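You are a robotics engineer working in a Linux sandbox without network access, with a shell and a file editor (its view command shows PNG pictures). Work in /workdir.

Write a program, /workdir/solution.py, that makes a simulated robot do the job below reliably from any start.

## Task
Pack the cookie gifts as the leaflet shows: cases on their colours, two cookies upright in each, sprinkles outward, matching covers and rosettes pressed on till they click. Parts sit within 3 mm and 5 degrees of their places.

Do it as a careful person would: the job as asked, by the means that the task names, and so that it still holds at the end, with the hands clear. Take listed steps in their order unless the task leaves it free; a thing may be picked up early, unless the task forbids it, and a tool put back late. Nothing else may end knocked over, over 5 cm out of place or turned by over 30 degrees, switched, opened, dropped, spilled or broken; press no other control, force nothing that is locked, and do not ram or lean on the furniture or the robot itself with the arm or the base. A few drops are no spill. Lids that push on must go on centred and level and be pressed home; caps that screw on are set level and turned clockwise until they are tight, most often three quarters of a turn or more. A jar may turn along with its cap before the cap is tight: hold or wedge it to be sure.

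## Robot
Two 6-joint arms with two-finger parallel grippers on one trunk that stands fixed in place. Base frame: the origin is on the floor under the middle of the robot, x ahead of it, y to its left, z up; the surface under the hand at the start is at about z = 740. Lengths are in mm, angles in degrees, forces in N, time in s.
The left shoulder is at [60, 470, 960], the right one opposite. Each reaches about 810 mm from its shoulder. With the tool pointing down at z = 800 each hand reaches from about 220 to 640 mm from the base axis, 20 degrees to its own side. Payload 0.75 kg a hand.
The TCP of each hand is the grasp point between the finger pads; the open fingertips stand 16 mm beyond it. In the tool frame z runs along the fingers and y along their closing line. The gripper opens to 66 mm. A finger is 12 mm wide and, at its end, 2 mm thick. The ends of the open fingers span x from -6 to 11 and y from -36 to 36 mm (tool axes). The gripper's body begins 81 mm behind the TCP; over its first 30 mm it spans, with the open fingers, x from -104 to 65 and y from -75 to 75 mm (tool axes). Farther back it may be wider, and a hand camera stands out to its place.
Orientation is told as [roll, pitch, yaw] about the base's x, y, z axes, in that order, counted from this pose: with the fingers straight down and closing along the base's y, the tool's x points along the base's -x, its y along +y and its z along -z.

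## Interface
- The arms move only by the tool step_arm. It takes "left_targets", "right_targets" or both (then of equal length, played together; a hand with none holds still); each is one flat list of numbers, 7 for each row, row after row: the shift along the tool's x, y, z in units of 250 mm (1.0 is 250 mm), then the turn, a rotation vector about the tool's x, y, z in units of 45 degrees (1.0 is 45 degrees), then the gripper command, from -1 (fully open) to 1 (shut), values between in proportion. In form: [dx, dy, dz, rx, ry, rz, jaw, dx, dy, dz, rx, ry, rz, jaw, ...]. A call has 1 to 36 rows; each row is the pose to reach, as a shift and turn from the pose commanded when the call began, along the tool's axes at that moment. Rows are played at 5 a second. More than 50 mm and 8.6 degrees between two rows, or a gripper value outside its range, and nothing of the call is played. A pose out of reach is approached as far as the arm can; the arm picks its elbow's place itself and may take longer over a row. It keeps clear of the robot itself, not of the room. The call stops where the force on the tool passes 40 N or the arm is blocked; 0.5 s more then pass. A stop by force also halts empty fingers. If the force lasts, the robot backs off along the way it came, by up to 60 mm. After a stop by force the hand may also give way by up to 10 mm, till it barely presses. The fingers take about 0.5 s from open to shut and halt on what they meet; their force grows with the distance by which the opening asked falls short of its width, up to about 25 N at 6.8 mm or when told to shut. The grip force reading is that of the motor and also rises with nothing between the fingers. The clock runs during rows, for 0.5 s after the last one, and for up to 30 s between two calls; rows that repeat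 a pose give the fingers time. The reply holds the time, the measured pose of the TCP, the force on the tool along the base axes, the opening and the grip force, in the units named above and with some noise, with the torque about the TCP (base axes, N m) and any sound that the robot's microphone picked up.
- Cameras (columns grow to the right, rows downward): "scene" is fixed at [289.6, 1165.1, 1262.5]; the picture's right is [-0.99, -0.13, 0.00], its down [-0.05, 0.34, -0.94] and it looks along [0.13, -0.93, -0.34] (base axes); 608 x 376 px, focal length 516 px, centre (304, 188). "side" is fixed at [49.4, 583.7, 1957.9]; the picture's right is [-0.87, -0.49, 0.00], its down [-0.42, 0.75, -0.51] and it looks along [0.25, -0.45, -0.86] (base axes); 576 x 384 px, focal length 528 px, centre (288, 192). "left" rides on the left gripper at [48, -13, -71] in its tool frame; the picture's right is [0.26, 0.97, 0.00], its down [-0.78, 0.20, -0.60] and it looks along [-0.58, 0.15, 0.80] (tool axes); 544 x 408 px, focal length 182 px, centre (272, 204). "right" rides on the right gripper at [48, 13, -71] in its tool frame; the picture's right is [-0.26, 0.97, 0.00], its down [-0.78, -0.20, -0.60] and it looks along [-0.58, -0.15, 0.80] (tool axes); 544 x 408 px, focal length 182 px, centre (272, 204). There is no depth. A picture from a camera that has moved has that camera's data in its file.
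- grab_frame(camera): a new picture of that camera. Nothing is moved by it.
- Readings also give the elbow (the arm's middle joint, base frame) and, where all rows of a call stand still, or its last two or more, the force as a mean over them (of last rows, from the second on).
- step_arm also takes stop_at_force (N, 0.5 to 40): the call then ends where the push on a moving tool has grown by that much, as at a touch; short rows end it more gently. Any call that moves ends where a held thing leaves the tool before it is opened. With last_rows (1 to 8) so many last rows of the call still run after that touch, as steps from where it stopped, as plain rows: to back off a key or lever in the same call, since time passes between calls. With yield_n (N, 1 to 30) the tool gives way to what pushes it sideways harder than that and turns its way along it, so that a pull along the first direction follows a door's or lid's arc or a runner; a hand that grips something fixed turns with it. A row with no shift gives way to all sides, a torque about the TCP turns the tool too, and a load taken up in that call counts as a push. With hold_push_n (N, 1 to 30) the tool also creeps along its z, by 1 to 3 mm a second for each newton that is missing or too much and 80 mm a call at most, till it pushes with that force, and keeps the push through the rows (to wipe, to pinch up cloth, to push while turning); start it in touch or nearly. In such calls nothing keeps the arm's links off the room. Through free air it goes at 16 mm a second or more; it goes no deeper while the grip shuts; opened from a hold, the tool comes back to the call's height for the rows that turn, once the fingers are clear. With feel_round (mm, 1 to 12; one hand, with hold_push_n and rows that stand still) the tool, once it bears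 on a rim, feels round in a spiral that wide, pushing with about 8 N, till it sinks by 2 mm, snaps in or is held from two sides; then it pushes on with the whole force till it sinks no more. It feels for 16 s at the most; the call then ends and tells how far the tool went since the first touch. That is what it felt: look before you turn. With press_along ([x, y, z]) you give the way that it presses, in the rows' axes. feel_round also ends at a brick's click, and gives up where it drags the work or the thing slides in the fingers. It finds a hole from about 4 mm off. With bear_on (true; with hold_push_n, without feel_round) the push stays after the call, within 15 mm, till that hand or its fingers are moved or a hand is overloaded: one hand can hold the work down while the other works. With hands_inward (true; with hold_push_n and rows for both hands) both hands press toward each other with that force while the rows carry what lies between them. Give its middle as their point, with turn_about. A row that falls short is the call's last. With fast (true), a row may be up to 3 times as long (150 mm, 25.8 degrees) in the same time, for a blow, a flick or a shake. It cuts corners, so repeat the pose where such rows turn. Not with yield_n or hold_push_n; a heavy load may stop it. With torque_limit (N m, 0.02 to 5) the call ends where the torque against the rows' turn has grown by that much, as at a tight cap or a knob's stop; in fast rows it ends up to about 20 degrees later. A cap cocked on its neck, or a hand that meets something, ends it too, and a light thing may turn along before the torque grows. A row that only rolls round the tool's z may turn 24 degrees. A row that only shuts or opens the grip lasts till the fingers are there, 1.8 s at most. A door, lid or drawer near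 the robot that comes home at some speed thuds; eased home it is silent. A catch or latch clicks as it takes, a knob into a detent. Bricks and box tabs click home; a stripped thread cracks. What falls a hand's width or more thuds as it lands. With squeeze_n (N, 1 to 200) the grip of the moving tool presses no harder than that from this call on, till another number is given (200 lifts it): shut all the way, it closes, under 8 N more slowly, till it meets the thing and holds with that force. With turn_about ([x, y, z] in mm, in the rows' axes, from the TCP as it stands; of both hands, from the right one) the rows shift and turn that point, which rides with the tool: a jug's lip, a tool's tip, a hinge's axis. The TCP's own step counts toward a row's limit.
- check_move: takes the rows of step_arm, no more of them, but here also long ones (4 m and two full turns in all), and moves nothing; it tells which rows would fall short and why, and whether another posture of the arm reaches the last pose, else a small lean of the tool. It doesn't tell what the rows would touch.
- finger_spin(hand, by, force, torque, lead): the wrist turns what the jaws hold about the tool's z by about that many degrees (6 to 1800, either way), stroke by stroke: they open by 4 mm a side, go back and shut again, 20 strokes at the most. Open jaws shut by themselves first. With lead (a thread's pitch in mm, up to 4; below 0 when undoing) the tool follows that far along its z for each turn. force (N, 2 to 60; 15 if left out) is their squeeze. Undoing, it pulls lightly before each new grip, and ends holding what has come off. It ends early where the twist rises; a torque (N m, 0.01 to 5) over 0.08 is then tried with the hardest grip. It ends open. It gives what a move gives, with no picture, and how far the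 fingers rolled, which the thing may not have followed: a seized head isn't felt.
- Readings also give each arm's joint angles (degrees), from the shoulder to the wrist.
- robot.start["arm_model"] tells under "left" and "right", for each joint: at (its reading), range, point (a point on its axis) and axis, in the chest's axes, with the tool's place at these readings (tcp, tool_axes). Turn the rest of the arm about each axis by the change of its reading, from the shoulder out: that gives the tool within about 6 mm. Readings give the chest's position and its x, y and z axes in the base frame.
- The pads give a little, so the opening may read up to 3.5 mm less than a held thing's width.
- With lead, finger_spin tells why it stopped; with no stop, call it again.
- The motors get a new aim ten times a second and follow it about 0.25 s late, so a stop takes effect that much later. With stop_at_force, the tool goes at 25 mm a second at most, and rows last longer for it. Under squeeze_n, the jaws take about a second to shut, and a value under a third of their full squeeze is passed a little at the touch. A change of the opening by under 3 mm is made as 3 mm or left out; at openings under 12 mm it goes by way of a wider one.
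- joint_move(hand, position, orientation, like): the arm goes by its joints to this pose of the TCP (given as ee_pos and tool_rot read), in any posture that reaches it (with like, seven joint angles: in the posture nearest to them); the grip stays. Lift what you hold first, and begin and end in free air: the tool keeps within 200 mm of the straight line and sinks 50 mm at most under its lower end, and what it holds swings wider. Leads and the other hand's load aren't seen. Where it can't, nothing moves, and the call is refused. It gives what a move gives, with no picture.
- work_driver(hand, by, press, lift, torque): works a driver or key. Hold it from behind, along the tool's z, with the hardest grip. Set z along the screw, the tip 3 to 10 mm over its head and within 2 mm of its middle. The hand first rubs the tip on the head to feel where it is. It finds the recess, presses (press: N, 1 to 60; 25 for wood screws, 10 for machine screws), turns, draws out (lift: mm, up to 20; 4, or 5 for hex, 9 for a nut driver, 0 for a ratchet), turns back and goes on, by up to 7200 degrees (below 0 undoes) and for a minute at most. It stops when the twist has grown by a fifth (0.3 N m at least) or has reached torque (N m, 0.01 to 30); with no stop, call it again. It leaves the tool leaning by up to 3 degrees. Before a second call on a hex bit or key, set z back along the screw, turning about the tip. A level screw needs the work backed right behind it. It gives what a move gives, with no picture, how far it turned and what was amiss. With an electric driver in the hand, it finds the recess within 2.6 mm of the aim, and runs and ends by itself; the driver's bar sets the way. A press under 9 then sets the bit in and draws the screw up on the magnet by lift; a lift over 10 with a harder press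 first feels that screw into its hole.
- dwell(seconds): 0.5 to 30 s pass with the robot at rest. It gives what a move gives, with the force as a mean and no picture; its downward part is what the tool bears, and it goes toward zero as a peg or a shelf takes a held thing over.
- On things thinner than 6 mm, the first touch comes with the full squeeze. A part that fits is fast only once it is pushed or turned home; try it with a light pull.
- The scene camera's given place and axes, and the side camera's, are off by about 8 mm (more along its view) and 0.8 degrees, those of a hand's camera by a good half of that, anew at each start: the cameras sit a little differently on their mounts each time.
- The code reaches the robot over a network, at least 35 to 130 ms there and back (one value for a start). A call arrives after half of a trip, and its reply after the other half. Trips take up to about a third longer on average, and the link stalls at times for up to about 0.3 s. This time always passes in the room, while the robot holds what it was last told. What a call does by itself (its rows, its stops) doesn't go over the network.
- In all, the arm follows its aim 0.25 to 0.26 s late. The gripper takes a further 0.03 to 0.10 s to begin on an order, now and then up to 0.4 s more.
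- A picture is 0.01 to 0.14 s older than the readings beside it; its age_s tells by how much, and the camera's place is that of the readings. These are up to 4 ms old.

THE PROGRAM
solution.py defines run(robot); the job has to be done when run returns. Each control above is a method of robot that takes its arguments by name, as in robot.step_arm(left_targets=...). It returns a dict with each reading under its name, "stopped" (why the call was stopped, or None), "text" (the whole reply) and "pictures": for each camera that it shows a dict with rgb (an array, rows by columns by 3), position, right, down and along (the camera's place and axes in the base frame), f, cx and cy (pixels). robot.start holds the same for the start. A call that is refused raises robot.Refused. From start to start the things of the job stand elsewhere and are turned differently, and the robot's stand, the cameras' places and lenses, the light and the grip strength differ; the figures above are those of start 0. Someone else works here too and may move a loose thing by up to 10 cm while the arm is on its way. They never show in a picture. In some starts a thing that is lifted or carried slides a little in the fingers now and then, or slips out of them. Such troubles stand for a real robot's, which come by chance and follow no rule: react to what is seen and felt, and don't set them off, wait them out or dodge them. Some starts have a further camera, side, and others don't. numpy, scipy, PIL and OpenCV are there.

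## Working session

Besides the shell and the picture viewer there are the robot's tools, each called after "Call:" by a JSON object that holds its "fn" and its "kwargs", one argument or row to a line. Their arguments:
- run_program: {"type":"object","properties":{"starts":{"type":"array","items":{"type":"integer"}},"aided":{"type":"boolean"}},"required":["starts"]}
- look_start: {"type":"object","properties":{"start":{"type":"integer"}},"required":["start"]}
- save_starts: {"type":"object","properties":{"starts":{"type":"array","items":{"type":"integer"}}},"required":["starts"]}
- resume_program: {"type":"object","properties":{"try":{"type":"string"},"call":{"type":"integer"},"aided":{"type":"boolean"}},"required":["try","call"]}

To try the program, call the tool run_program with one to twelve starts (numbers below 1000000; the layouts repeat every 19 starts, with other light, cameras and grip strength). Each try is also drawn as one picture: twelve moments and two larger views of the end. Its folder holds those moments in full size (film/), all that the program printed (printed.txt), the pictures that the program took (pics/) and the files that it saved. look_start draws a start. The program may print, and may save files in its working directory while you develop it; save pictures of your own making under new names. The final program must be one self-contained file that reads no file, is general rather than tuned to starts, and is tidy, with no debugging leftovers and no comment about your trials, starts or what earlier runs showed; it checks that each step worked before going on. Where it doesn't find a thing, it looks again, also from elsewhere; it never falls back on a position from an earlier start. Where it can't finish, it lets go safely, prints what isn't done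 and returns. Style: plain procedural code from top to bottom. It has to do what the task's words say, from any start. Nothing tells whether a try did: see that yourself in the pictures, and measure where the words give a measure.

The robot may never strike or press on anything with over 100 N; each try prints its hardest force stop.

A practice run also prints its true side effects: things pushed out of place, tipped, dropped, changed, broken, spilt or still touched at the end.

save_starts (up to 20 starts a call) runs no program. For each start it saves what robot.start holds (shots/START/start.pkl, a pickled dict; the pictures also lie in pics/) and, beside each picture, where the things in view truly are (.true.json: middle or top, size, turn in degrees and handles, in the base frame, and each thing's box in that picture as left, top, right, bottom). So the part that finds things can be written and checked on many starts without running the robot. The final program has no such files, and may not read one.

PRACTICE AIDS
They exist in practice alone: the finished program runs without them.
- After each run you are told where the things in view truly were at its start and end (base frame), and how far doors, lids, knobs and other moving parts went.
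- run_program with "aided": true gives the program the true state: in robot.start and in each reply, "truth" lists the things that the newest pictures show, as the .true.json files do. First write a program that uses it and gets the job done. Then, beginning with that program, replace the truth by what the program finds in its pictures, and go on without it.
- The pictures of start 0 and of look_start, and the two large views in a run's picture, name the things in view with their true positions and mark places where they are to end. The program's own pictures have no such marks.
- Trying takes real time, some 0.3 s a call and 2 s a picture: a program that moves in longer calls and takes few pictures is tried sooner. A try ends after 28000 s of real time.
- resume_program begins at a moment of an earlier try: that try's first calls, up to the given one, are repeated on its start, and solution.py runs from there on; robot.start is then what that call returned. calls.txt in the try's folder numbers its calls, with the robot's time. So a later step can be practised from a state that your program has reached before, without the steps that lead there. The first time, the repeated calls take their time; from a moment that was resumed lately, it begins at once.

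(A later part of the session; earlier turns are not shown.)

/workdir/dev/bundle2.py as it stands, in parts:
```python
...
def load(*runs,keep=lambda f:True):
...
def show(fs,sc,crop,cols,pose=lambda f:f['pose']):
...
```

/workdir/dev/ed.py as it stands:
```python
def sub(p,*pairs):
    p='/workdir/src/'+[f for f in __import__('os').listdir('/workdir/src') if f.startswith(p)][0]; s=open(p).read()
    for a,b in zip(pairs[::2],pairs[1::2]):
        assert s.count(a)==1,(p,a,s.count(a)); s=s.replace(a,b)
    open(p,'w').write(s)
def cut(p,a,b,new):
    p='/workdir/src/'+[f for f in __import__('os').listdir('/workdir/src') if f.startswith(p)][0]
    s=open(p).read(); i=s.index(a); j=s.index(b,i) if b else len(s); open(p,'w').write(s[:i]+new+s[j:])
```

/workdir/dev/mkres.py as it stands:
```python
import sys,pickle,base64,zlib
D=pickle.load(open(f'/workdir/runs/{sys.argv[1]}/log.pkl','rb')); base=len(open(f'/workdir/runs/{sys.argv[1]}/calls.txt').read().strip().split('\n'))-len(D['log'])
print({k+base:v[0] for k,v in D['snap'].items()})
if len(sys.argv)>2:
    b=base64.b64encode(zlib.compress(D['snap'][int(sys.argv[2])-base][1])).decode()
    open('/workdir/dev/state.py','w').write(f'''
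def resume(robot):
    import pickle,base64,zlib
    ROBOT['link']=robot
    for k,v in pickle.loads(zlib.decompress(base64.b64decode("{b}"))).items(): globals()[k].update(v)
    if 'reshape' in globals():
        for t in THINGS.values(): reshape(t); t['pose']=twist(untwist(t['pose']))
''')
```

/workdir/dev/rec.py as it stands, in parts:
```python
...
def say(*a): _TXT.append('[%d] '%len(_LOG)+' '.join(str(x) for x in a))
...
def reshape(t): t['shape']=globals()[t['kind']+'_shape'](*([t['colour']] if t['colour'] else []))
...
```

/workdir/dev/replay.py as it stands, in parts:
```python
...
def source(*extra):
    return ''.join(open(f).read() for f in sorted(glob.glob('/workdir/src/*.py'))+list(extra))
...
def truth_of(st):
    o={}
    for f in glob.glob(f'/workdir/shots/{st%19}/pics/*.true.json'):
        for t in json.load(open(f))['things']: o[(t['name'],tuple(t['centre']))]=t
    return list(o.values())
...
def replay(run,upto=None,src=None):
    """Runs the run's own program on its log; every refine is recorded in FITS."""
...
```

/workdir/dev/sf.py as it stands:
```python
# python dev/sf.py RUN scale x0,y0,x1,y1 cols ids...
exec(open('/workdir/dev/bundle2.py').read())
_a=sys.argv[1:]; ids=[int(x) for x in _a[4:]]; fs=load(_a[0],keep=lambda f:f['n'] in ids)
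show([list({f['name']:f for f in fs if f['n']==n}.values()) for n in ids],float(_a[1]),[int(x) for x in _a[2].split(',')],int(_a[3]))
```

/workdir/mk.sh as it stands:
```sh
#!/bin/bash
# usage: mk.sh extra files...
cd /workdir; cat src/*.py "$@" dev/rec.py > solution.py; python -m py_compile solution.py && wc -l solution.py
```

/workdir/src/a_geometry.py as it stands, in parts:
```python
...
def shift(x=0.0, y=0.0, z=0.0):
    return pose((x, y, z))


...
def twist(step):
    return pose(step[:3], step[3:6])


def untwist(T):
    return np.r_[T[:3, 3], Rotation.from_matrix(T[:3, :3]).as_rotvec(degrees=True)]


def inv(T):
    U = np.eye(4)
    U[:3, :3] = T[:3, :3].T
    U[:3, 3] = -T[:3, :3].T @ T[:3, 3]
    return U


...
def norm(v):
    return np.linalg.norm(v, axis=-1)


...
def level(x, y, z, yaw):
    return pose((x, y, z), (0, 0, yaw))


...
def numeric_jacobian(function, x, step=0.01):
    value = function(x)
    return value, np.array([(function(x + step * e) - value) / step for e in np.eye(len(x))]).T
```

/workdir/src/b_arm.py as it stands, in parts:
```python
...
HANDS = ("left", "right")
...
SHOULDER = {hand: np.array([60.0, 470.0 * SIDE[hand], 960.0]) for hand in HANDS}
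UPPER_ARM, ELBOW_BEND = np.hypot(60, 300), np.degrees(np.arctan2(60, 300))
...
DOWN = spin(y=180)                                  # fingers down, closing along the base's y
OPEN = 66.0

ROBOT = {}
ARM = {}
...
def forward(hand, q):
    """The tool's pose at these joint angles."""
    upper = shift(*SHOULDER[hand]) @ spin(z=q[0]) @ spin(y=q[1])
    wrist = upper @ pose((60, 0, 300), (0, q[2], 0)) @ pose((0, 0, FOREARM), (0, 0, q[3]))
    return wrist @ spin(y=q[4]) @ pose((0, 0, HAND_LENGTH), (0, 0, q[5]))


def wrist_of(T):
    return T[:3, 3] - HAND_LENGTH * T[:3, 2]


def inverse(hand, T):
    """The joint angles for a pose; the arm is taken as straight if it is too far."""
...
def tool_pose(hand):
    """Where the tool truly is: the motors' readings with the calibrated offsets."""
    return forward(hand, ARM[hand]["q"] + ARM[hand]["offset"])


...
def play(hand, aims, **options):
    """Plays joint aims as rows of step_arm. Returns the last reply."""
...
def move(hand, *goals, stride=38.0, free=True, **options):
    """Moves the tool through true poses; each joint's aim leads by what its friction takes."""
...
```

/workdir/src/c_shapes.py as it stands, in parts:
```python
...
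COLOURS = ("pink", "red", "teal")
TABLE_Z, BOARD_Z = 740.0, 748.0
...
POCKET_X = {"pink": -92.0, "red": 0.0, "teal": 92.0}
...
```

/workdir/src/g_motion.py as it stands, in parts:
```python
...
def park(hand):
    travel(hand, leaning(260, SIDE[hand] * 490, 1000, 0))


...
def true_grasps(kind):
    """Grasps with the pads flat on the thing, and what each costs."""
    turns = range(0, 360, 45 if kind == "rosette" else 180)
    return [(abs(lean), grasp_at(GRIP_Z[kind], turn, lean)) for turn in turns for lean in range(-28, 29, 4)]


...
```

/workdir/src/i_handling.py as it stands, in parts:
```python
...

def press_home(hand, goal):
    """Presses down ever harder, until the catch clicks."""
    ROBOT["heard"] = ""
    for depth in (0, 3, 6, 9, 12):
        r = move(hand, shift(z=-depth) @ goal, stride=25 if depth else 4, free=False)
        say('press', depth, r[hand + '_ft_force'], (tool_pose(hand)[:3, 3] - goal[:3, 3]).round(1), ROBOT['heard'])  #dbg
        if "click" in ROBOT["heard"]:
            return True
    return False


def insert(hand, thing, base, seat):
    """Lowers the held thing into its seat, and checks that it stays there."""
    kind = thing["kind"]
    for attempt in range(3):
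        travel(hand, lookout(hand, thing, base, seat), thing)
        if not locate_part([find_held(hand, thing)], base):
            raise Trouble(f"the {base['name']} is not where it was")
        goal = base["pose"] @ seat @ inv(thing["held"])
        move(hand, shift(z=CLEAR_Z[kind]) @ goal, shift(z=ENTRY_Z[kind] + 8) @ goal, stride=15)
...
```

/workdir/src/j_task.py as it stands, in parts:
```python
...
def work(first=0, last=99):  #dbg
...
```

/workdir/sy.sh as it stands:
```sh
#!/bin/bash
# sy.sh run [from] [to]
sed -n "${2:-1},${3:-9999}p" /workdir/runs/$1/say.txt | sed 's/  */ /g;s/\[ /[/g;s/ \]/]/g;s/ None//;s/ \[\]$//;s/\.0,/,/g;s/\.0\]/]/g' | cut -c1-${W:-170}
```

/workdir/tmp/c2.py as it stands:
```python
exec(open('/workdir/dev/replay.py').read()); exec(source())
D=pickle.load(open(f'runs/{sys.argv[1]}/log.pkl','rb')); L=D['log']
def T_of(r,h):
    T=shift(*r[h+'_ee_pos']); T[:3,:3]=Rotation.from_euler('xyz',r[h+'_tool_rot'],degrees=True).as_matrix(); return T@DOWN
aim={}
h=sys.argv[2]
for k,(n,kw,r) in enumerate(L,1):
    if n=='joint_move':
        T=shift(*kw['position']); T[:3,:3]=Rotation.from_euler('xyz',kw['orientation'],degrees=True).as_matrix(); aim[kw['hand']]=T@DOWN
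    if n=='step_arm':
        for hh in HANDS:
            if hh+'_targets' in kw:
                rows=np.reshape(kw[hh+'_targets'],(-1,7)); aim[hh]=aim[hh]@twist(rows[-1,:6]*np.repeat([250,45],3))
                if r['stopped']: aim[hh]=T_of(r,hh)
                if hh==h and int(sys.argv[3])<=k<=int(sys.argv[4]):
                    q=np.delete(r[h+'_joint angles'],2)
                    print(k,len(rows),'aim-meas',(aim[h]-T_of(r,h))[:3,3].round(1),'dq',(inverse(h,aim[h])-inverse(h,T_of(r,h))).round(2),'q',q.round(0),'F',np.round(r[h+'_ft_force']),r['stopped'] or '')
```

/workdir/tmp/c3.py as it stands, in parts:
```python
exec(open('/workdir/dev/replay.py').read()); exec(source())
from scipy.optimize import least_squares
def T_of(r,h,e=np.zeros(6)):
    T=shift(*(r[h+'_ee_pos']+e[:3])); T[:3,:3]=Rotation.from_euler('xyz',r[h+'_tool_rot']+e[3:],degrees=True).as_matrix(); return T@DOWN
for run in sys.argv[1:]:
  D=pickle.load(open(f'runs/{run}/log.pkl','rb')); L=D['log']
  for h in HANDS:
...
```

```bash
cd /workdir && cat > tmp/e.py <<'E'
exec(open('dev/ed.py').read())
sub('i_','''if "click" in ROBOT["heard"]:''','''if "click" in ROBOT["heard"] or "snap" in ROBOT["heard"]:''')
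E
python tmp/e.py
python - <<'E'
import pickle,glob,json
D=pickle.load(open('/workdir/runs/016_start8/log.pkl','rb'))
print(D['log'][72][2]['text'][-420:])
for s in range(19):
    o={}
    for f in glob.glob(f'/workdir/shots/{s}/pics/*.true.json'):
        for t in json.load(open(f))['things']:
            if t['name']=='gift cookie': o[tuple(t['centre'])]=round(t['yaw'])
    print(s,sorted(set(o.values())),end='; ')
E
python dev/mkres.py 016_start8 418
cat > dev/x7.py <<'E'
def run(robot):
    resume(robot)
    work(10,16)
    for h in HANDS: park(h)
E
./mk.sh dev/state.py dev/x7.py
```

```text
: [2.4, 20.1, -88.5]
right_ft_force: [-3.8, -8.1, 10.2]
right_moment: [-0.16, 0.01, -0.05]
right_width: 49.6
right_grip_force: 32.7
right_joint angles: [59.5, 53.2, 0.0, 55.3, 10.5, 53.5, 143.5]
right_elbow: [200.0, -231.9, 1092.1]
right joints allow a turn about the tool's z of: [30.0, -310.0]
chest position: [-0.1, 0.0, 960.1]
chest axes: [[1.0, 0.0, 0.0001], [0.0, 1.0, 0.0001], [-0.0001, -0.0001, 1.0]]
heard: snap
0 [-90]; 1 [-90]; 2 [-89]; 3 [-90]; 4 [-90]; 5 [-90]; 6 [-89]; 7 [-91]; 8 [-91]; 9 [-90]; 10 [-90]; 11 [-90]; 12 [-90]; 13 [-90]; 14 [-89]; 15 [-90]; 16 [-91]; 17 [-90]; 18 [-90]; {365: 8, 392: 9, 418: 10}
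1536 solution.py
```

Call:
{"fn": "resume_program", "kwargs": {
  "try": "runs/016_start8",
  "call": 418,
  "aided": true
}}

```text
start 8: the program ran to its end; ended at 764 s after 175 calls; force stops 0; side effects: cg rosette is still touched; picture: runs/017_start8/film.png
truly, at the start (base frame, mm): gift display stand middle [483.0, -22.0, 758.0], turned -91.0 degrees; pink cookie case middle [318.0, -219.0, 760.0], turned -134.0 degrees; gift cookie middle [460.0, 208.0, 780.0], turned -91.0 degrees; gift cookie middle [455.0, -252.0, 780.0], turned -91.0 degrees; red cookie case middle [345.0, 141.0, 760.0], turned 96.0 degrees; gift cookie middle [496.0, 208.0, 780.0], turned -91.0 degrees; gift cookie middle [491.0, -252.0, 780.0], turned -91.0 degrees; teal cookie case middle [389.0, -31.0, 760.0], turned 178.0 degrees; gift cookie middle [532.0, 208.0, 780.0], turned -91.0 degrees; gift cookie middle [527.0, -252.0, 780.0], turned -91.0 degrees; pink striped cover middle [462.0, -448.0, 774.0], turned 104.0 degrees; gold rosette middle [327.0, 312.0, 755.0], turned 22.0 degrees; red striped cover middle [598.0, -325.0, 774.0], turned -75.0 degrees; gold rosette middle [549.0, 299.0, 755.0], turned -161.0 degrees; teal striped cover middle [595.0, -421.0, 774.0], turned 73.0 degrees; gold rosette middle [619.0, 266.0, 755.0], turned 121.0 degrees
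truly, at the end (base frame, mm): gift display stand middle [352.0, -5.0, 758.0], turned -91.0 degrees; pink cookie case middle [354.0, 87.0, 772.0], turned 89.0 degrees; gift cookie middle [340.0, 88.0, 791.0], turned -91.0 degrees; gift cookie middle [339.0, -97.0, 791.0], turned -91.0 degrees; red cookie case middle [352.0, -4.0, 772.0], turned 89.0 degrees; gift cookie middle [339.0, -5.0, 790.0], turned -91.0 degrees; gift cookie middle [365.0, -5.0, 790.0], turned 90.0 degrees; teal cookie case middle [352.0, -98.0, 772.0], turned -91.0 degrees; gift cookie middle [368.0, 86.0, 791.0], turned 89.0 degrees; gift cookie middle [366.0, -98.0, 791.0], turned 90.0 degrees; pink striped cover middle [354.0, 87.0, 803.0], turned 89.0 degrees; gold rosette middle [327.0, 312.0, 755.0], turned 22.0 degrees; red striped cover middle [352.0, -4.0, 803.0], turned -90.0 degrees; gold rosette middle [354.0, 87.0, 832.0], turned 179.0 degrees; teal striped cover middle [352.0, -98.0, 803.0], turned 88.0 degrees; gold rosette middle [258.0, 492.0, 987.0], turned -46.0 degrees
14 the rosette 1 does not go into its place
```

```bash
cd /workdir && W=150 ./sy.sh 017_start8 | sed -n '/===== 11/,$p' | head -n 125
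```

```text
[24] ===== 11 put_cover teal
[24] DELIVER teal cover right lean 0 cost 1
[28] fit teal cover [-0.4 -0.4 -0.5 0. 0. -0.4] share 0.88 col 0.99 n 104 
[30] fit teal cover [-0.1 0.1 -0.8 0. 0. -0.1] share 0.90 col 0.99 n 104 
[32] at grasp [-0.04 0.25 -0.04]
[33] closed 45.6 32.2
[35] held [0.6 0. 0.1 0. -0.4 0.1] share 0.92 col 0.99 n 104 w 45.6
[36] lookout 15 352 [50. -0.]
[38] held [0.3 0. -0.2 -0. -0.3 0.2] share 0.93 col 0.99 n 104 w 45.6
[38] fit teal case [-0.6 -0.6 1.8 0. 0. -0.7] share 0.54 col 0.77 n 361 
[44] settled [0.19 0.98 -0.65]
[45] held [-0. 0.1 0.2 -0. -0. 0.1] share 0.87 col 0.99 n 104 w 49.6
[45] fit teal case [0. 0. 0. 0. 0. 0.] share 0.58 col 0.50 n 26 BAD
[45] OFF [-1. 0.2 12.9 0. 0.2 0.1] [-1. 0.2 12.9 0. 0.2 0.1]
[45] true [1. -1. 44.] yaw -1.0 tilt 1
[50] settled [1.25 0.17 -0.32]
[51] held [-0.1 0.1 0.1 -0. 0.1 0.1] share 0.88 col 0.99 n 104 w 49.6
[51] fit teal case [-0.1 0. -0. 0. 0. 0.] share 0.77 col 0.88 n 26 
[51] OFF [-0.3 1.2 12.4 0.3 0.2 -0.] [-0.2 1.2 12.4 0.3 0.2 -0.]
[51] true [0. -1. 43.] yaw -1.0 tilt 1
[53] settled [0.13 0.12 -0.46]
[54] held [-0.1 0.1 0.1 -0. 0.1 0.1] share 0.88 col 0.99 n 104 w 49.6
[54] fit teal case [-0. 0. -0. 0. 0. 0.] share 0.85 col 0.88 n 26 
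[54] OFF [-0.2 0.1 12.6 -0. 0.3 0.2] [-0.2 0.1 12.6 -0. 0.3 0.2]
[54] true [0. -1. 44.] yaw -1.0 tilt 1
[55] press 0 [-0.5, 0.5, 6.3] [0.4 0.6 1.3] 
[56] press 3 [-4.8, -7.1, 6.6] [0.5 0.7 1.1] 
[57] press 6 [-2.9, -4.8, 11.7] [1. 0.9 -0.1] snap
[58] held [0.1 0.1 -0.1 -0. -0.1 0.2] share 0.99 col 0.99 n 94 w 49.6
[58] fit teal case [-0. -0. -0. 0. 0. -0.] share 0.54 col 0.88 n 26 
[58] OFF [1.3 -1.2 -0.3 -0.2 -0.2 0.3] [1.4 -1.2 -0.2 -0.2 -0.2 0.3]
[58] true [0. 0. 31.] yaw -1.0 tilt 0
[61] fit teal case [-0.3 -0.4 -0.1 0. 0. -1.] share 0.83 col 0.50 n 23 
[61] PLACED teal cover [1.7 -0.2 0.3 0.2 -0.6 1.4] share 0.83 col 0.98 n 104
[61] true [0. 0. 31.] yaw -1.0 tilt 0
[61] ===== 12 put_cover red
[61] DELIVER red cover right lean 0 cost 1
[64] fit red cover [0.1 -1.4 1.2 0. 0. -0.2] share 0.93 col 0.99 n 104 
[66] fit red cover [-0.1 0.3 -0.3 0. 0. 0.1] share 0.93 col 0.99 n 104 
[68] at grasp [-0.14 0.09 -2.88]
[69] closed 46.0 29.2
[71] held [-0.3 -0. -0.7 0. -0. 0.1] share 0.91 col 0.97 n 104 w 46.0
[72] lookout 11 221 [-25. 0.]
[74] held [-0. -0.1 0.2 0. 0.2 0.] share 1.00 col 0.99 n 104 w 46.0
[74] fit red case [-0.2 -0.9 -2.3 0. 0. 0.4] share 0.69 col 0.72 n 241 
[77] settled [0.3 0.36 -0.23]
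[78] held [-0.2 -0.2 0.4 0. 0.3 0.] share 0.94 col 0.99 n 104 w 49.6
[78] fit red case [0. 0. -0. 0. 0. -0.] share 0.77 col 0.88 n 26 
[78] OFF [0.2 -0.4 12.6 -0. 0.3 0.1] [0.1 -0.4 12.6 -0. 0.3 0.1]
[78] true [-1. -0. 41.] yaw 1.0 tilt 0
[79] press 0 [0.1, -2.1, 7.9] [0.1 0.3 3.5] 
[80] press 3 [1, 1.3, 12.5] [0.6 1.6 2.6] snap
[81] held [0.1 -0.2 0.1 0. -0.1 0.] share 0.92 col 0.99 n 104 w 49.6
[81] fit red case [-0.1 -0. 0. 0. 0. -0.] share 0.54 col 0.85 n 26 
[81] OFF [-1.7 0.6 2.7 0.1 0.5 -0.1] [-1.6 0.6 2.7 0.1 0.5 -0.1]
[81] true [0. 0. 31.] yaw 1.0 tilt 0
[84] fit red case [-0.2 -0.8 0.3 0. 0. -0.4] share 0.94 col 0.50 n 16 
[84] PLACED red cover [-0.7 0.7 1.3 -0.7 -1. 0.2] share 0.76 col 0.99 n 104
[84] true [0. -0. 31.] yaw 1.0 tilt 0
[84] ===== 13 put_rosette pink
[84] DELIVER rosette 2 left lean 0 cost 0
[88] fit rosette 2 [1.2 0.2 -0.1 0. 0. 0.1] share 0.81 col 0.96 n 78 
[90] fit rosette 2 [0.7 -0.1 -0.2 0. 0. -0.1] share 0.74 col 0.90 n 82 
[92] at grasp [-0.55 0.33 -0.63]
[93] closed 32.8 33.2
[95] held [-0.6 -0.6 1.8 -0.2 0.3 -0.3] share 0.71 col 0.83 n 68 w 32.8
[96] lookout 15 81 [50. 60.]
[98] held [-0.8 -0.5 0.8 -0.5 -1. -1.] share 0.77 col 0.88 n 73 w 32.8
[98] fit pink case [0.2 1.5 1.7 0. 0. -0.] share 0.87 col 0.98 n 119 
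[102] settled [0.15 -0.16 0.38]
[103] held [-0.4 -0.7 -0. -0.1 -0.8 0.4] share 0.77 col 0.85 n 69 w 32.8
[103] fit pink case [0. 0.1 0. 0. 0. -0.] share 0.35 col 0.81 n 78 
[103] OFF [0. 0.1 8.6 0.1 -0.5 0.2] [-0.1 0.1 8.6 0.1 -0.5 0.2]
[103] true [-0. 1. 37.] yaw -90.0 tilt 2
[104] press 0 [1.3, -1.8, 7.3] [0.1 0.2 1.4] 
[105] press 3 [-4.5, 6.5, 8.5] [0.6 -0.6 1.2] 
[106] press 6 [-0.3, 0.7, 13.6] [1.1 -0.8 0.2] snap
[107] held [-0.5 -0.6 -0.1 -0.2 -0.2 0.1] share 0.77 col 0.87 n 69 w 32.8
[107] fit pink case [0.1 0.2 0. 0. 0. -0.] share 0.38 col 0.81 n 77 
[107] OFF [1.3 -1. 0. -0.5 -1. 0.3] [1.2 -0.9 0. -0.5 -1. 0.3]
[107] true [-0. 0. 29.] yaw -90.0 tilt 1
[110] fit pink case [-0. -0.1 2.2 0. 0. 0.3] share 0.62 col 0.81 n 91 
[110] PLACED rosette 2 [-0. -0.1 -1.2 -0.4 0.5 0.2] share 0.91 col 0.94 n 82
[110] true [0. 0. 29.] yaw -90.0 tilt 0
[110] ===== 14 put_rosette teal
[110] DELIVER rosette 1 left lean 20 cost 24
[113] fit rosette 1 [1. 2.8 1.4 0. 0. -1.2] share 0.76 col 0.88 n 78 
[115] fit rosette 1 [0.1 0.1 -0.4 0. 0. -1.7] share 0.73 col 0.89 n 78 
[117] at grasp [-0.06 -0.39 -0.17]
[118] closed 32.8 33.1
[120] held [0.2 0.6 0.1 -1.2 -0.2 -0.5] share 0.81 col 0.85 n 64 w 32.8
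[121] lookout 10 88 [-25. 60.]
[123] held [0.2 0.8 0.4 -0.1 -0.9 0.9] share 0.79 col 0.73 n 66 w 32.8
[123] fit teal case [0.4 -3.2 -1.8 0. 0. 1.9] share 0.66 col 0.98 n 113 
[129] settled [0.73 -0.68 0.18]
[130] held [-0. 0.5 0.8 -1.6 0.5 -0.3] share 0.80 col 0.79 n 66 w 32.8
[130] fit teal case [-0. 0.1 0. 0. 0. -0.] share 0.65 col 0.70 n 26 
[130] OFF [-1. -0.3 9.6 -2. 0.7 -0.] [-1. -0.3 9.6 -2. 0.7 -0.]
[130] true [1. 0. 40.] yaw 0.0 tilt 3
[132] settled [-0.4 0.07 -2.91]
[133] held [0. 0.7 0.5 -0.1 0.4 -0.1] share 0.79 col 0.73 n 66 w 32.8
[133] fit teal case [-0.1 0.1 0. 0. 0. -0.] share 0.77 col 0.76 n 26 
[133] OFF [0.3 0.3 12.4 -0. 0.4 -0.1] [0.4 0.4 12.4 -0. 0.4 -0.1]
[133] true [0. -1. 42.] yaw 0.0 tilt 1
[134] press 0 [0.9, -2.5, 3.2] [-0.1 -0.3 0.3] 
[135] press 3 [0.4, -3, 6] [0.6 -1.1 0.3] 
[136] press 6 [-0.8, 0.8, 8.7] [0.8 -1.5 0.2] 
[137] press 9 [-1.4, 2.4, 9] [1. -2.1 -0.] 
[138] press 12 [-3.6, 7, 11.6] [1.1 -2.6 -0.2] 
[139] held [-0. 0.5 -0.4 -0.4 0.1 -0.2] share 0.80 col 0.72 n 66 w 32.8
[139] fit teal case [0. -0. -0. 0. 0. 0.] share 0.11 col 0.75 n 27 BAD
[139] OFF [2.8 -1.3 -0.5 -0.7 -0.3 -0.3] [2.8 -1.3 -0.5 -0.7 -0.3 -0.3]
[139] true [0. -1. 30.] yaw 0.0 tilt 1
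[141] lookout 9 90 [-25. 60.]
[143] held [-0.1 0.6 -0.5 0.4 0.1 1.3] share 0.57 col 0.74 n 65 w 32.8
[143] fit teal case [-2.5 -0.3 -1.4 0. 0. 0.5] share 0.81 col 0.98 n 118 
[147] settled [0.26 0.38 -1.53]
[148] held [0.1 0.5 0.9 -0.2 0.1 -0.5] share 0.73 col 0.74 n 66 w 32.8
[148] fit teal case [-0.1 -0.1 0. 0. 0. 0.] share 0.76 col 0.70 n 25 
[148] OFF [0.2 -0.5 11.4 -0.4 0.2 -0.3] [0.1 -0.5 11.4 -0.4 0.2 -0.3]
[148] true [0. 0. 40.] yaw -1.0 tilt 1
[149] press 0 [-1.3, 3.2, 4.2] [-0.3 0.1 1.8] 
[150] press 3 [-4.9, 12.7, 5.6] [0.6 -0.9 1.8] 
[151] press 6 [0.4, -1.5, 12.4] [0.6 -1.1 1.] 
[152] press 9 [-7.2, 16.2, 9.8] [0.8 -1.5 1.2] 
```

```bash
cd /workdir && W=150 ./sy.sh 017_start8 | tail -n 28 | grep -v "held\|fit"; python tmp/c2.py 2>/dev/null; python dev/sf.py 017_start8 1.6 100,40,460,330 2 123 133 139 107
```

```text
[148] true [0. 0. 40.] yaw -1.0 tilt 1
[149] press 0 [-1.3, 3.2, 4.2] [-0.3 0.1 1.8] 
[150] press 3 [-4.9, 12.7, 5.6] [0.6 -0.9 1.8] 
[151] press 6 [0.4, -1.5, 12.4] [0.6 -1.1 1.] 
[152] press 9 [-7.2, 16.2, 9.8] [0.8 -1.5 1.2] 
[153] press 12 [-2.6, 2.4, 16.9] [1. -2.2 1.3] 
[154] OFF [2.6 -0.9 1.4 -0.6 -0.7 -1.] [2.6 -0.9 1.4 -0.6 -0.7 -1.]
[154] true [-1. -0. 30.] yaw -1.0 tilt 2
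[156] lookout 9 90 [-25. 60.]
[164] settled [-0.19 -0.31 -0.63]
[165] OFF [-0.1 0.4 9.8 -0.3 -0.1 -0.7] [-0.2 0.5 9.8 -0.3 -0.1 -0.6]
[165] true [0. -1. 39.] yaw 0.0 tilt 1
[166] press 0 [1.6, -4.2, 7.3] [-0.1 0.2 0.7] 
[167] press 3 [-1.2, 3, 4.5] [0.5 -1.3 1.4] 
[168] press 6 [0.4, -5.4, 12.6] [0.7 -0.9 0.7] 
[169] press 9 [-6.4, 14.2, 9.3] [0.8 -1.2 0.9] 
[170] press 12 [-1.4, 1.1, 16.1] [1.1 -1.8 0.5] 
[171] OFF [2.4 -0.5 0.6 -0.2 -1.1 -0.6] [2.4 -0.5 0.6 -0.2 -1.1 -0.6]
[171] true [-1. -0. 30.] yaw 0.0 tilt 2
[172] TROUBLE the rosette 1 does not go into its place
```

View /workdir/tmp/a.png

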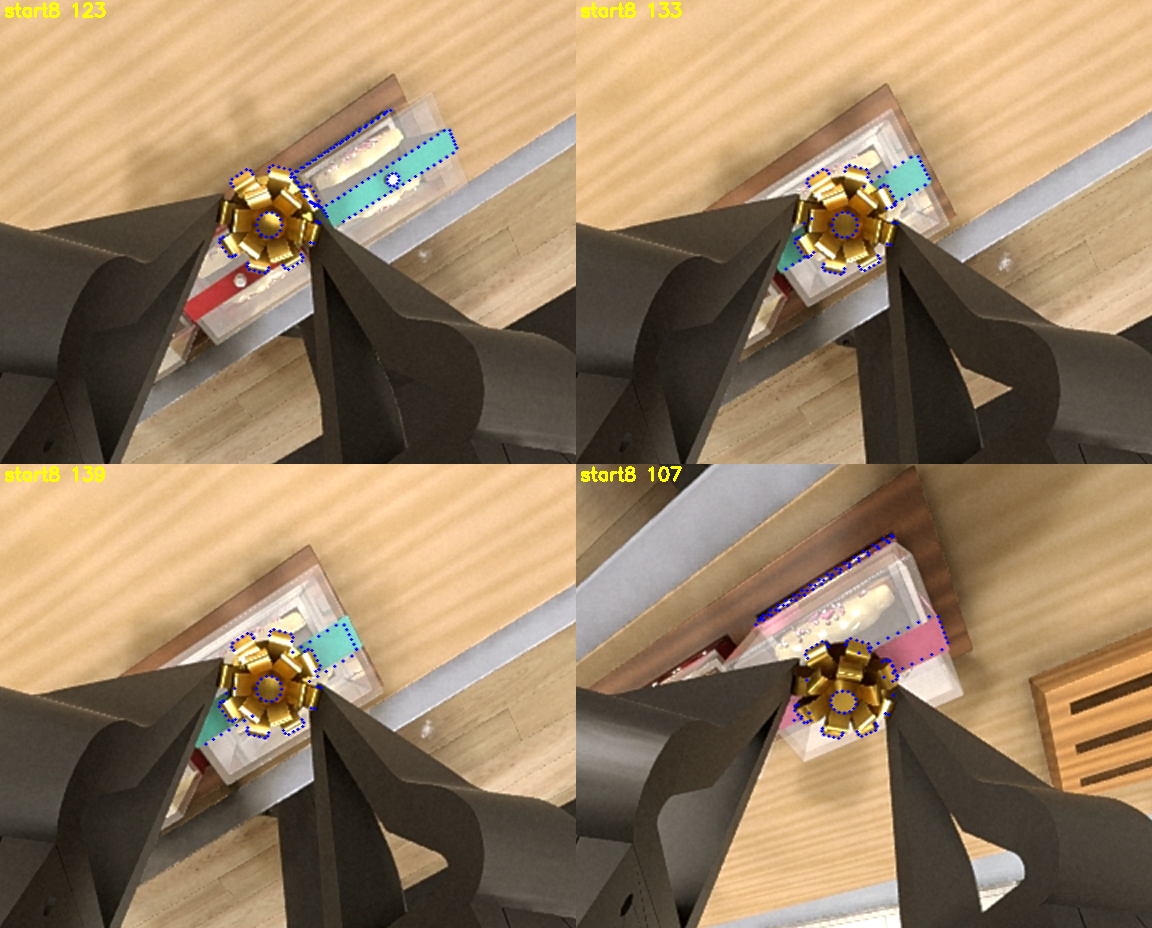

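```bash
cd /workdir && cat > tmp/c4.py <<'E'
exec(open('/workdir/dev/replay.py').read()); exec(source())
def T_of(r,h):
    T=shift(*r[h+'_ee_pos']); T[:3,:3]=Rotation.from_euler('xyz',r[h+'_tool_rot'],degrees=True).as_matrix(); return T@DOWN
for h in HANDS: ARM[h]=dict(sag=np.zeros(6))
for run in sys.argv[1:]:
  D=pickle.load(open(f'runs/{run}/log.pkl','rb')); L=D['log']; rows={h:[] for h in HANDS}
  aim={h:a['aim'] for h,a in pickle.loads(D['snap'][0][1])['ARM'].items()} if 0 in D['snap'] else {}
  for k,(n,kw,r) in enumerate(L,1):
    if n=='joint_move':
        T=shift(*kw['position']); T[:3,:3]=Rotation.from_euler('xyz',kw['orientation'],degrees=True).as_matrix(); aim[kw['hand']]=T@DOWN
    if n=='step_arm':
        for h in HANDS:
            if h+'_targets' in kw:
                R=np.reshape(kw[h+'_targets'],(-1,7)); aim[h]=aim[h]@twist(R[-1,:6]*np.repeat([250,45],3))
                if r['stopped']: aim[h]=T_of(r,h); continue
                q=np.delete(r[h+'_joint angles'],2)*([-1,1,1,-1,1,-1] if h=='left' else 1); T=forward(h,q)
                _,J=numeric_jacobian(lambda x:np.r_[forward(h,x)[:3,3]/1000,np.radians(untwist(forward(h,x)@inv(T))[3:])],q)
                tau=np.degrees(J.T@np.r_[r[h+'_ft_force'],r[h+'_moment']])
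                up,fo,out=np.sin(np.radians([q[1]+ELBOW_BEND,q[1]+q[2],q[1]+q[2]+q[4]]))
                rows[h].append(np.r_[inverse(h,aim[h])-q,tau,up,fo,out,1])
  for h in HANDS:
    A=np.array(rows[h])
    for j in range(6):
        X=np.c_[A[:,6+j],A[:,12:] if j in(1,2,4) else A[:,-1:]]; c=np.linalg.lstsq(X,A[:,j],rcond=None)[0]
        print(run,h,j,len(A),c.round(3),'res %.2f of %.2f'%((A[:,j]-X@c).std(),A[:,j].std()),'tau std %.2f'%A[:,6+j].std())
E
python tmp/c4.py 015_start8 017_start8
```

```text
015_start8 left 0 151 [-0.2  -0.03] res 0.15 of 0.16 tau std 0.29
015_start8 left 1 151 [-0.32 -0.59 -0.27  0.78 -0.28] res 0.45 of 0.67 tau std 1.51
015_start8 left 2 151 [-0.1  -0.12 -1.25 -0.83  0.75] res 0.29 of 0.36 tau std 1.52
015_start8 left 3 151 [-0.25 -0.07] res 0.14 of 0.14 tau std 0.14
015_start8 left 4 151 [-0.12  0.16  0.34 -0.53 -0.43] res 0.26 of 0.28 tau std 0.90
015_start8 left 5 151 [-1.49 -0.05] res 0.20 of 0.20 tau std 0.03
015_start8 right 0 161 [-0.19  0.02] res 0.18 of 0.19 tau std 0.31
015_start8 right 1 161 [-0.28 -0.56 -0.25  0.04 -0.41] res 0.48 of 0.63 tau std 1.41
015_start8 right 2 161 [-0.14  0.17 -0.56 -0.62  0.14] res 0.24 of 0.36 tau std 1.65
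015_start8 right 3 161 [-0.46  0.04] res 0.15 of 0.16 tau std 0.13
015_start8 right 4 161 [-0.1  -0.03  0.47 -0.08 -0.45] res 0.25 of 0.27 tau std 1.02
015_start8 right 5 161 [-2.12  0.04] res 0.24 of 0.25 tau std 0.03
017_start8 left 0 65 [-0.03 -0.06] res 0.11 of 0.11 tau std 0.36
017_start8 left 1 65 [-0.24 -0.33 -1.67  0.3   0.71] res 0.53 of 0.88 tau std 2.96
017_start8 left 2 65 [-0.12  0.05  0.97 -1.1  -1.27] res 0.34 of 0.43 tau std 1.96
017_start8 left 3 65 [-0.22  0.  ] res 0.18 of 0.18 tau std 0.12
017_start8 left 4 65 [-0.06 -0.34 -0.96  0.82  0.97] res 0.28 of 0.30 tau std 1.09
017_start8 left 5 65 [-0.14 -0.11] res 0.23 of 0.23 tau std 0.04
017_start8 right 0 60 [0.02 0.06] res 0.13 of 0.13 tau std 0.33
017_start8 right 1 60 [-0.27 -1.    0.54 -0.81 -0.74] res 0.47 of 0.71 tau std 2.00
017_start8 right 2 60 [-0.14  0.17 -0.47  0.3   0.05] res 0.29 of 0.39 tau std 1.72
017_start8 right 3 60 [-0.1   0.06] res 0.16 of 0.16 tau std 0.12
017_start8 right 4 60 [-0.05  0.13 -0.31 -0.35  0.07] res 0.27 of 0.28 tau std 1.02
017_start8 right 5 60 [1.45 0.04] res 0.22 of 0.23 tau std 0.03
```

```bash
cd /workdir && cat > tmp/e.py <<'E'
exec(open('dev/ed.py').read())
cut('i_','def press_home','def insert','''def press_home(hand, goal):
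    """Presses straight down, ever harder, until the catch clicks."""
    ROBOT["heard"] = ""
    move(hand, goal, stride=4, free=False)
    aim = inverse(hand, ARM[hand]["aim"])
    levers = np.degrees(numeric_jacobian(lambda q: forward(hand, q)[2:3, 3], ARM[hand]["q"])[1][0]) / 1000
    for force in range(4, 29, 4):
        if "click" in ROBOT["heard"] or "snap" in ROBOT["heard"]:
            return True
        r = play(hand, [aim - SOFTNESS * levers * (force - 2), aim - SOFTNESS * levers * force])
        say('press', force, r[hand + '_ft_force'], (tool_pose(hand)[:3, 3] - goal[:3, 3]).round(1), ROBOT['heard'])  #dbg
    return False


''')
sub('b_','''OPEN = 66.0
''','''OPEN = 66.0
SOFTNESS = 0.15                                     # degrees that a joint gives for each N m
''')
E
python tmp/e.py
python dev/mkres.py 017_start8 528
cat > dev/x7.py <<'E'
def run(robot):
    resume(robot)
    work(14,16)
    for h in HANDS: park(h)
E
./mk.sh dev/state.py dev/x7.py
```

```text
{418: 10, 442: 11, 479: 12, 502: 13, 528: 14}
1540 solution.py
```

Call:
{"fn": "resume_program", "kwargs": {
  "try": "runs/017_start8",
  "call": 528,
  "aided": true
}}

```text
start 8: the program ran to its end; ended at 764 s after 61 calls; force stops 0; side effects: none; picture: runs/018_start8/film.png
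truly, at the start (base frame, mm): gift display stand middle [483.0, -22.0, 758.0], turned -91.0 degrees; pink cookie case middle [318.0, -219.0, 760.0], turned -134.0 degrees; gift cookie middle [460.0, 208.0, 780.0], turned -91.0 degrees; gift cookie middle [455.0, -252.0, 780.0], turned -91.0 degrees; red cookie case middle [345.0, 141.0, 760.0], turned 96.0 degrees; gift cookie middle [496.0, 208.0, 780.0], turned -91.0 degrees; gift cookie middle [491.0, -252.0, 780.0], turned -91.0 degrees; teal cookie case middle [389.0, -31.0, 760.0], turned 178.0 degrees; gift cookie middle [532.0, 208.0, 780.0], turned -91.0 degrees; gift cookie middle [527.0, -252.0, 780.0], turned -91.0 degrees; pink striped cover middle [462.0, -448.0, 774.0], turned 104.0 degrees; gold rosette middle [327.0, 312.0, 755.0], turned 22.0 degrees; red striped cover middle [598.0, -325.0, 774.0], turned -75.0 degrees; gold rosette middle [549.0, 299.0, 755.0], turned -161.0 degrees; teal striped cover middle [595.0, -421.0, 774.0], turned 73.0 degrees; gold rosette middle [619.0, 266.0, 755.0], turned 121.0 degrees
truly, at the end (base frame, mm): gift display stand middle [351.0, -4.0, 758.0], turned -91.0 degrees; pink cookie case middle [353.0, 88.0, 772.0], turned 89.0 degrees; gift cookie middle [340.0, 90.0, 791.0], turned -91.0 degrees; gift cookie middle [338.0, -92.0, 791.0], turned -91.0 degrees; red cookie case middle [351.0, -3.0, 772.0], turned 89.0 degrees; gift cookie middle [338.0, -3.0, 791.0], turned -91.0 degrees; gift cookie middle [365.0, -3.0, 791.0], turned 90.0 degrees; teal cookie case middle [351.0, -95.0, 772.0], turned -91.0 degrees; gift cookie middle [367.0, 87.0, 791.0], turned 89.0 degrees; gift cookie middle [365.0, -95.0, 790.0], turned 89.0 degrees; pink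 striped cover middle [353.0, 88.0, 803.0], turned 89.0 degrees; gold rosette middle [351.0, -3.0, 832.0], turned -47.0 degrees; red striped cover middle [351.0, -3.0, 803.0], turned -91.0 degrees; gold rosette middle [353.0, 88.0, 832.0], turned 179.0 degrees; teal striped cover middle [351.0, -95.0, 803.0], turned 88.0 degrees; gold rosette middle [351.0, -95.0, 832.0], turned 88.0 degrees
```

```bash
cd /workdir && W=150 ./sy.sh 018_start8 | grep  "press\|OFF\|true\|DELI\|PLACED"
```

```text
[0] DELIVER rosette 1 left lean 20 cost 24
[19] OFF [-0.2 -0. 10.2 -0.1 0.1 -0.1] [-0.2 0.1 10.1 -0.1 0.1 -0.1]
[19] true [1. -1. 40.] yaw 0.0 tilt 1
[21] press 4 [0.5, -1.7, 8.2] [-0.2 -0.7 -0.7] 
[22] press 8 [-1.1, 3.1, 9.1] [-0.3 -0.6 -0.7] 
[23] press 12 [-2.8, 6.2, 12.6] [-0.2 -0.5 -0.9] 
[24] press 16 [-1.7, 4.5, 14.4] [-0.1 -0.3 -1.8] snap
[25] OFF [0.2 -0.2 -1.8 0.3 -0. -0.5] [0.2 -0.2 -1.8 0.3 -0. -0.5]
[25] true [0. 0. 28.] yaw -1.0 tilt 1
[28] PLACED rosette 1 [0.2 -0.3 -1. -0.3 -0.3 -1.1] share 0.83 col 0.80 n 78
[28] true [0. 0. 29.] yaw 0.0 tilt 0
[28] DELIVER rosette 3 left lean 0 cost 1
[49] OFF [-0.1 -0.1 8.7 1.3 -0.1 0.3] [-0.2 -0.1 8.8 1.3 -0.1 0.2]
[49] true [-0. 0. 38.] yaw 44.0 tilt 1
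[51] press 4 [-0.8, -0.5, 9.2] [-0.3 0.1 0.2] 
[52] press 8 [-4.8, 7.3, 11.1] [-0.1 -0.1 0.1] 
[53] press 12 [-3.2, 6.1, 13.4] [-0. -0.2 -0.1] 
[54] press 16 [-3.2, 5, 16.2] [-0.1 -0.1 -1.1] snap
[55] OFF [-0.1 -0.3 -1. 1.2 0.5 0.] [-0.1 -0.3 -1. 1.2 0.5 0.]
[55] true [-0. 0. 28.] yaw 44.0 tilt 1
[58] PLACED rosette 3 [-0.1 -0.2 -0.7 -0.3 0.9 0.] share 0.77 col 0.91 n 82
[58] true [-0. 0. 29.] yaw 44.0 tilt 0
```

View /workdir/runs/018_start8/film.png

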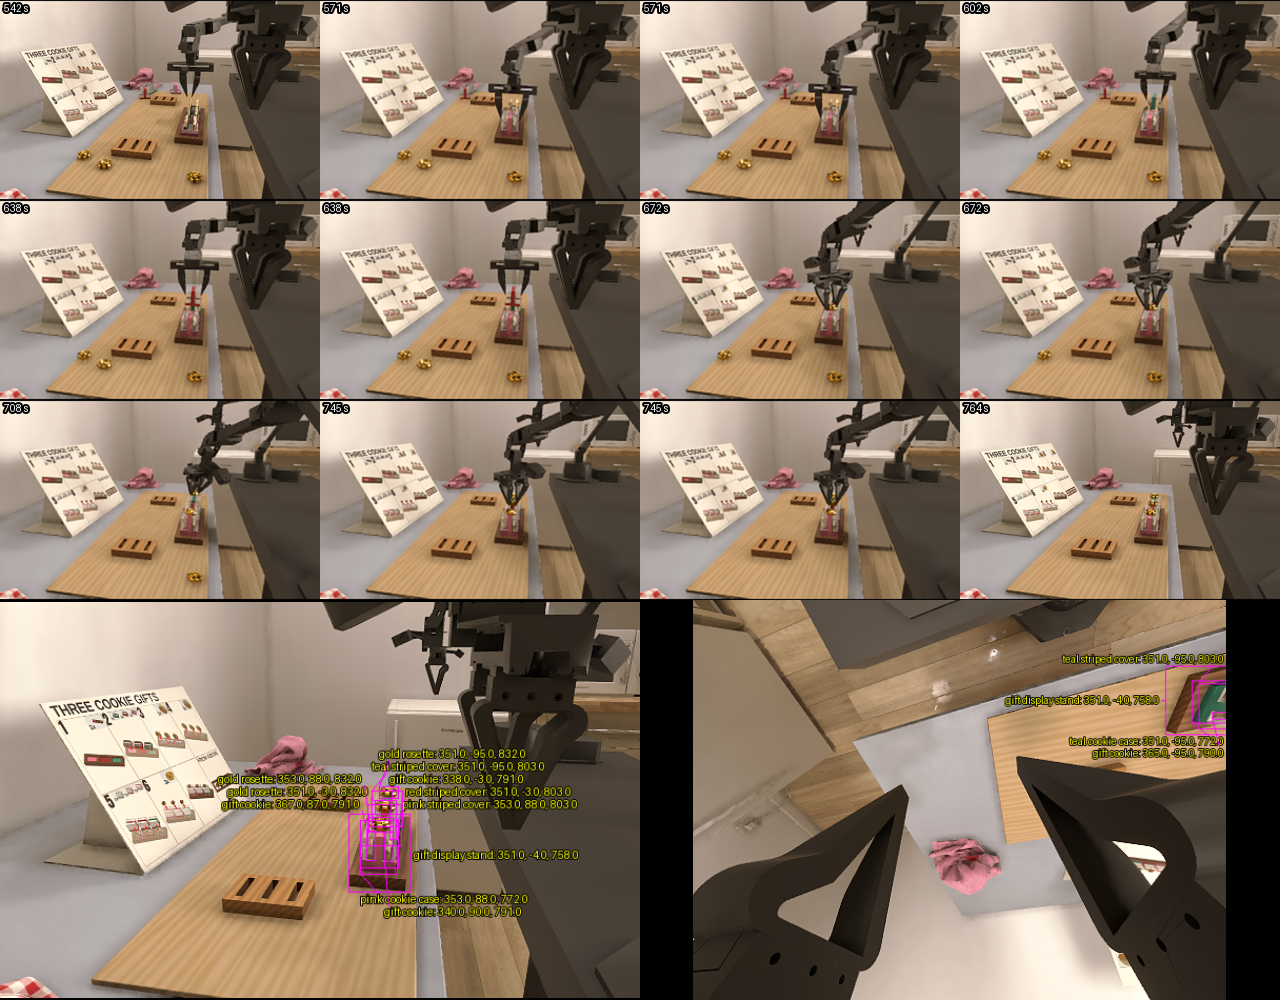

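```bash
cd /workdir && cat > tmp/t7.py <<'E'
exec(open('/workdir/dev/replay.py').read()); exec(source())
for h in HANDS: ARM[h]=dict(offset=np.zeros(6))
for s in range(19):
    T=truth_of(s); st=[t for t in T if 'stand' in t['name']][0]; P=level(*st['centre'][:2],BOARD_Z,st['yaw']); o=[]
    for c in COLOURS:
        best=[]
        for h in HANDS:
            w=[]
            for kind,z in (('case',12),('cookie',15),('cover',29)):
                w.append(min((norm(wrist_of(P@shift(POCKET_X[c],y,z)@g)-SHOULDER[h]),cost) for cost,g in true_grasps(kind) if cost<=20 for y in (0,))[0])
            best.append(round(max(w)))
        o.append(best)
    print(s,st['centre'][:2],round(st['yaw']),o, 'covers',[round(t['centre'][1]) for t in T if 'cover' in t['name']],'ros',[round(t['centre'][1]) for t in T if 'rosette' in t['name']])
E
python tmp/t7.py
```

```text
0 [485.0, -20.0] -90 [[535, 632], [595, 568], [662, 512]] covers [-382, -309, -407] ros [270, 349, 269]
1 [544.0, 103.0] 114 [[623, 695], [544, 721], [469, 758]] covers [-349, -236, -337] ros [350, 468, 346]
2 [482.0, -92.0] -89 [[577, 579], [644, 522], [717, 476]] covers [-549, -437, -413] ros [233, 296, 292]
3 [485.0, -70.0] -90 [[566, 596], [630, 536], [701, 486]] covers [-535, -362, -439] ros [265, 210, 238]
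4 [533.0, 63.0] 83 [[634, 584], [587, 653], [551, 727]] covers [-342, -307, -246] ros [346, 444, 432]
5 [485.0, -20.0] -90 [[535, 632], [595, 568], [662, 512]] covers [-476, -284, -362] ros [325, 310, 262]
6 [491.0, -22.0] -89 [[538, 634], [599, 572], [668, 518]] covers [-374, -295, -479] ros [318, 249, 337]
7 [485.0, 85.0] -91 [[482, 713], [528, 641], [586, 574]] covers [-342, -265, -314] ros [451, 345, 430]
8 [483.0, -22.0] -91 [[537, 629], [596, 564], [662, 507]] covers [-448, -325, -421] ros [312, 299, 266]
9 [450.0, -97.0] 93 [[703, 451], [626, 495], [553, 552]] covers [-481, -324, -475] ros [197, 251, 297]
10 [426.0, 62.0] 176 [[561, 655], [498, 612], [445, 580]] covers [-379, -318, -335] ros [282, 299, 340]
11 [407.0, 99.0] 170 [[522, 674], [451, 644], [389, 627]] covers [-279, -260, -267] ros [503, 435, 379]
12 [435.0, 30.0] -90 [[465, 639], [524, 567], [592, 503]] covers [-146, -290, -313] ros [342, 283, 334]
13 [488.0, -15.0] -90 [[534, 638], [593, 573], [660, 517]] covers [-291, -378, -430] ros [299, 348, 312]
14 [478.0, 67.0] -89 [[479, 694], [531, 624], [593, 561]] covers [-200, -319, -221] ros [380, 366, 413]
15 [485.0, -20.0] -90 [[535, 632], [595, 568], [662, 512]] covers [-475, -368, -525] ros [323, 305, 317]
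16 [491.0, -14.0] -91 [[538, 641], [596, 575], [661, 518]] covers [-442, -380, -335] ros [288, 263, 292]
17 [481.0, -8.0] -90 [[524, 638], [584, 573], [650, 515]] covers [-344, -311, -378] ros [327, 272, 363]
18 [540.0, 18.0] -111 [[617, 700], [636, 617], [667, 536]] covers [-339, -432, -390] ros [394, 322, 382]
```

```bash
cd /workdir && cat > tmp/v1.py <<'E'
exec(open('/workdir/dev/bundle2.py').read())
fs=load('015_start8','016_start8',keep=lambda f:f['kind']=='cookie' and f['held'])
print([(f['run'][:3],f['n']) for f in fs])
sel=[fs[i] for i in (0,2,6,11,-7,-4)]
show(sel,3.2,(205,70,340,270),3,pose=lambda f:f['start'])
E
python tmp/v1.py
```

```text
[('015', 210), ('015', 213), ('015', 221), ('015', 224), ('015', 227), ('015', 230), ('015', 232), ('015', 247), ('015', 250), ('015', 257), ('015', 263), ('015', 269), ('015', 275), ('015', 277), ('015', 292), ('015', 295), ('015', 302), ('015', 305), ('015', 308), ('015', 312), ('015', 314), ('015', 328), ('015', 331), ('015', 339), ('015', 345), ('015', 352), ('015', 360), ('015', 362), ('015', 378), ('015', 382), ('015', 389), ('015', 397), ('015', 405), ('015', 413), ('015', 415), ('015', 430), ('015', 434), ('016', 12), ('016', 15), ('016', 22), ('016', 24), ('016', 38), ('016', 42), ('016', 48), ('016', 50)]
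```

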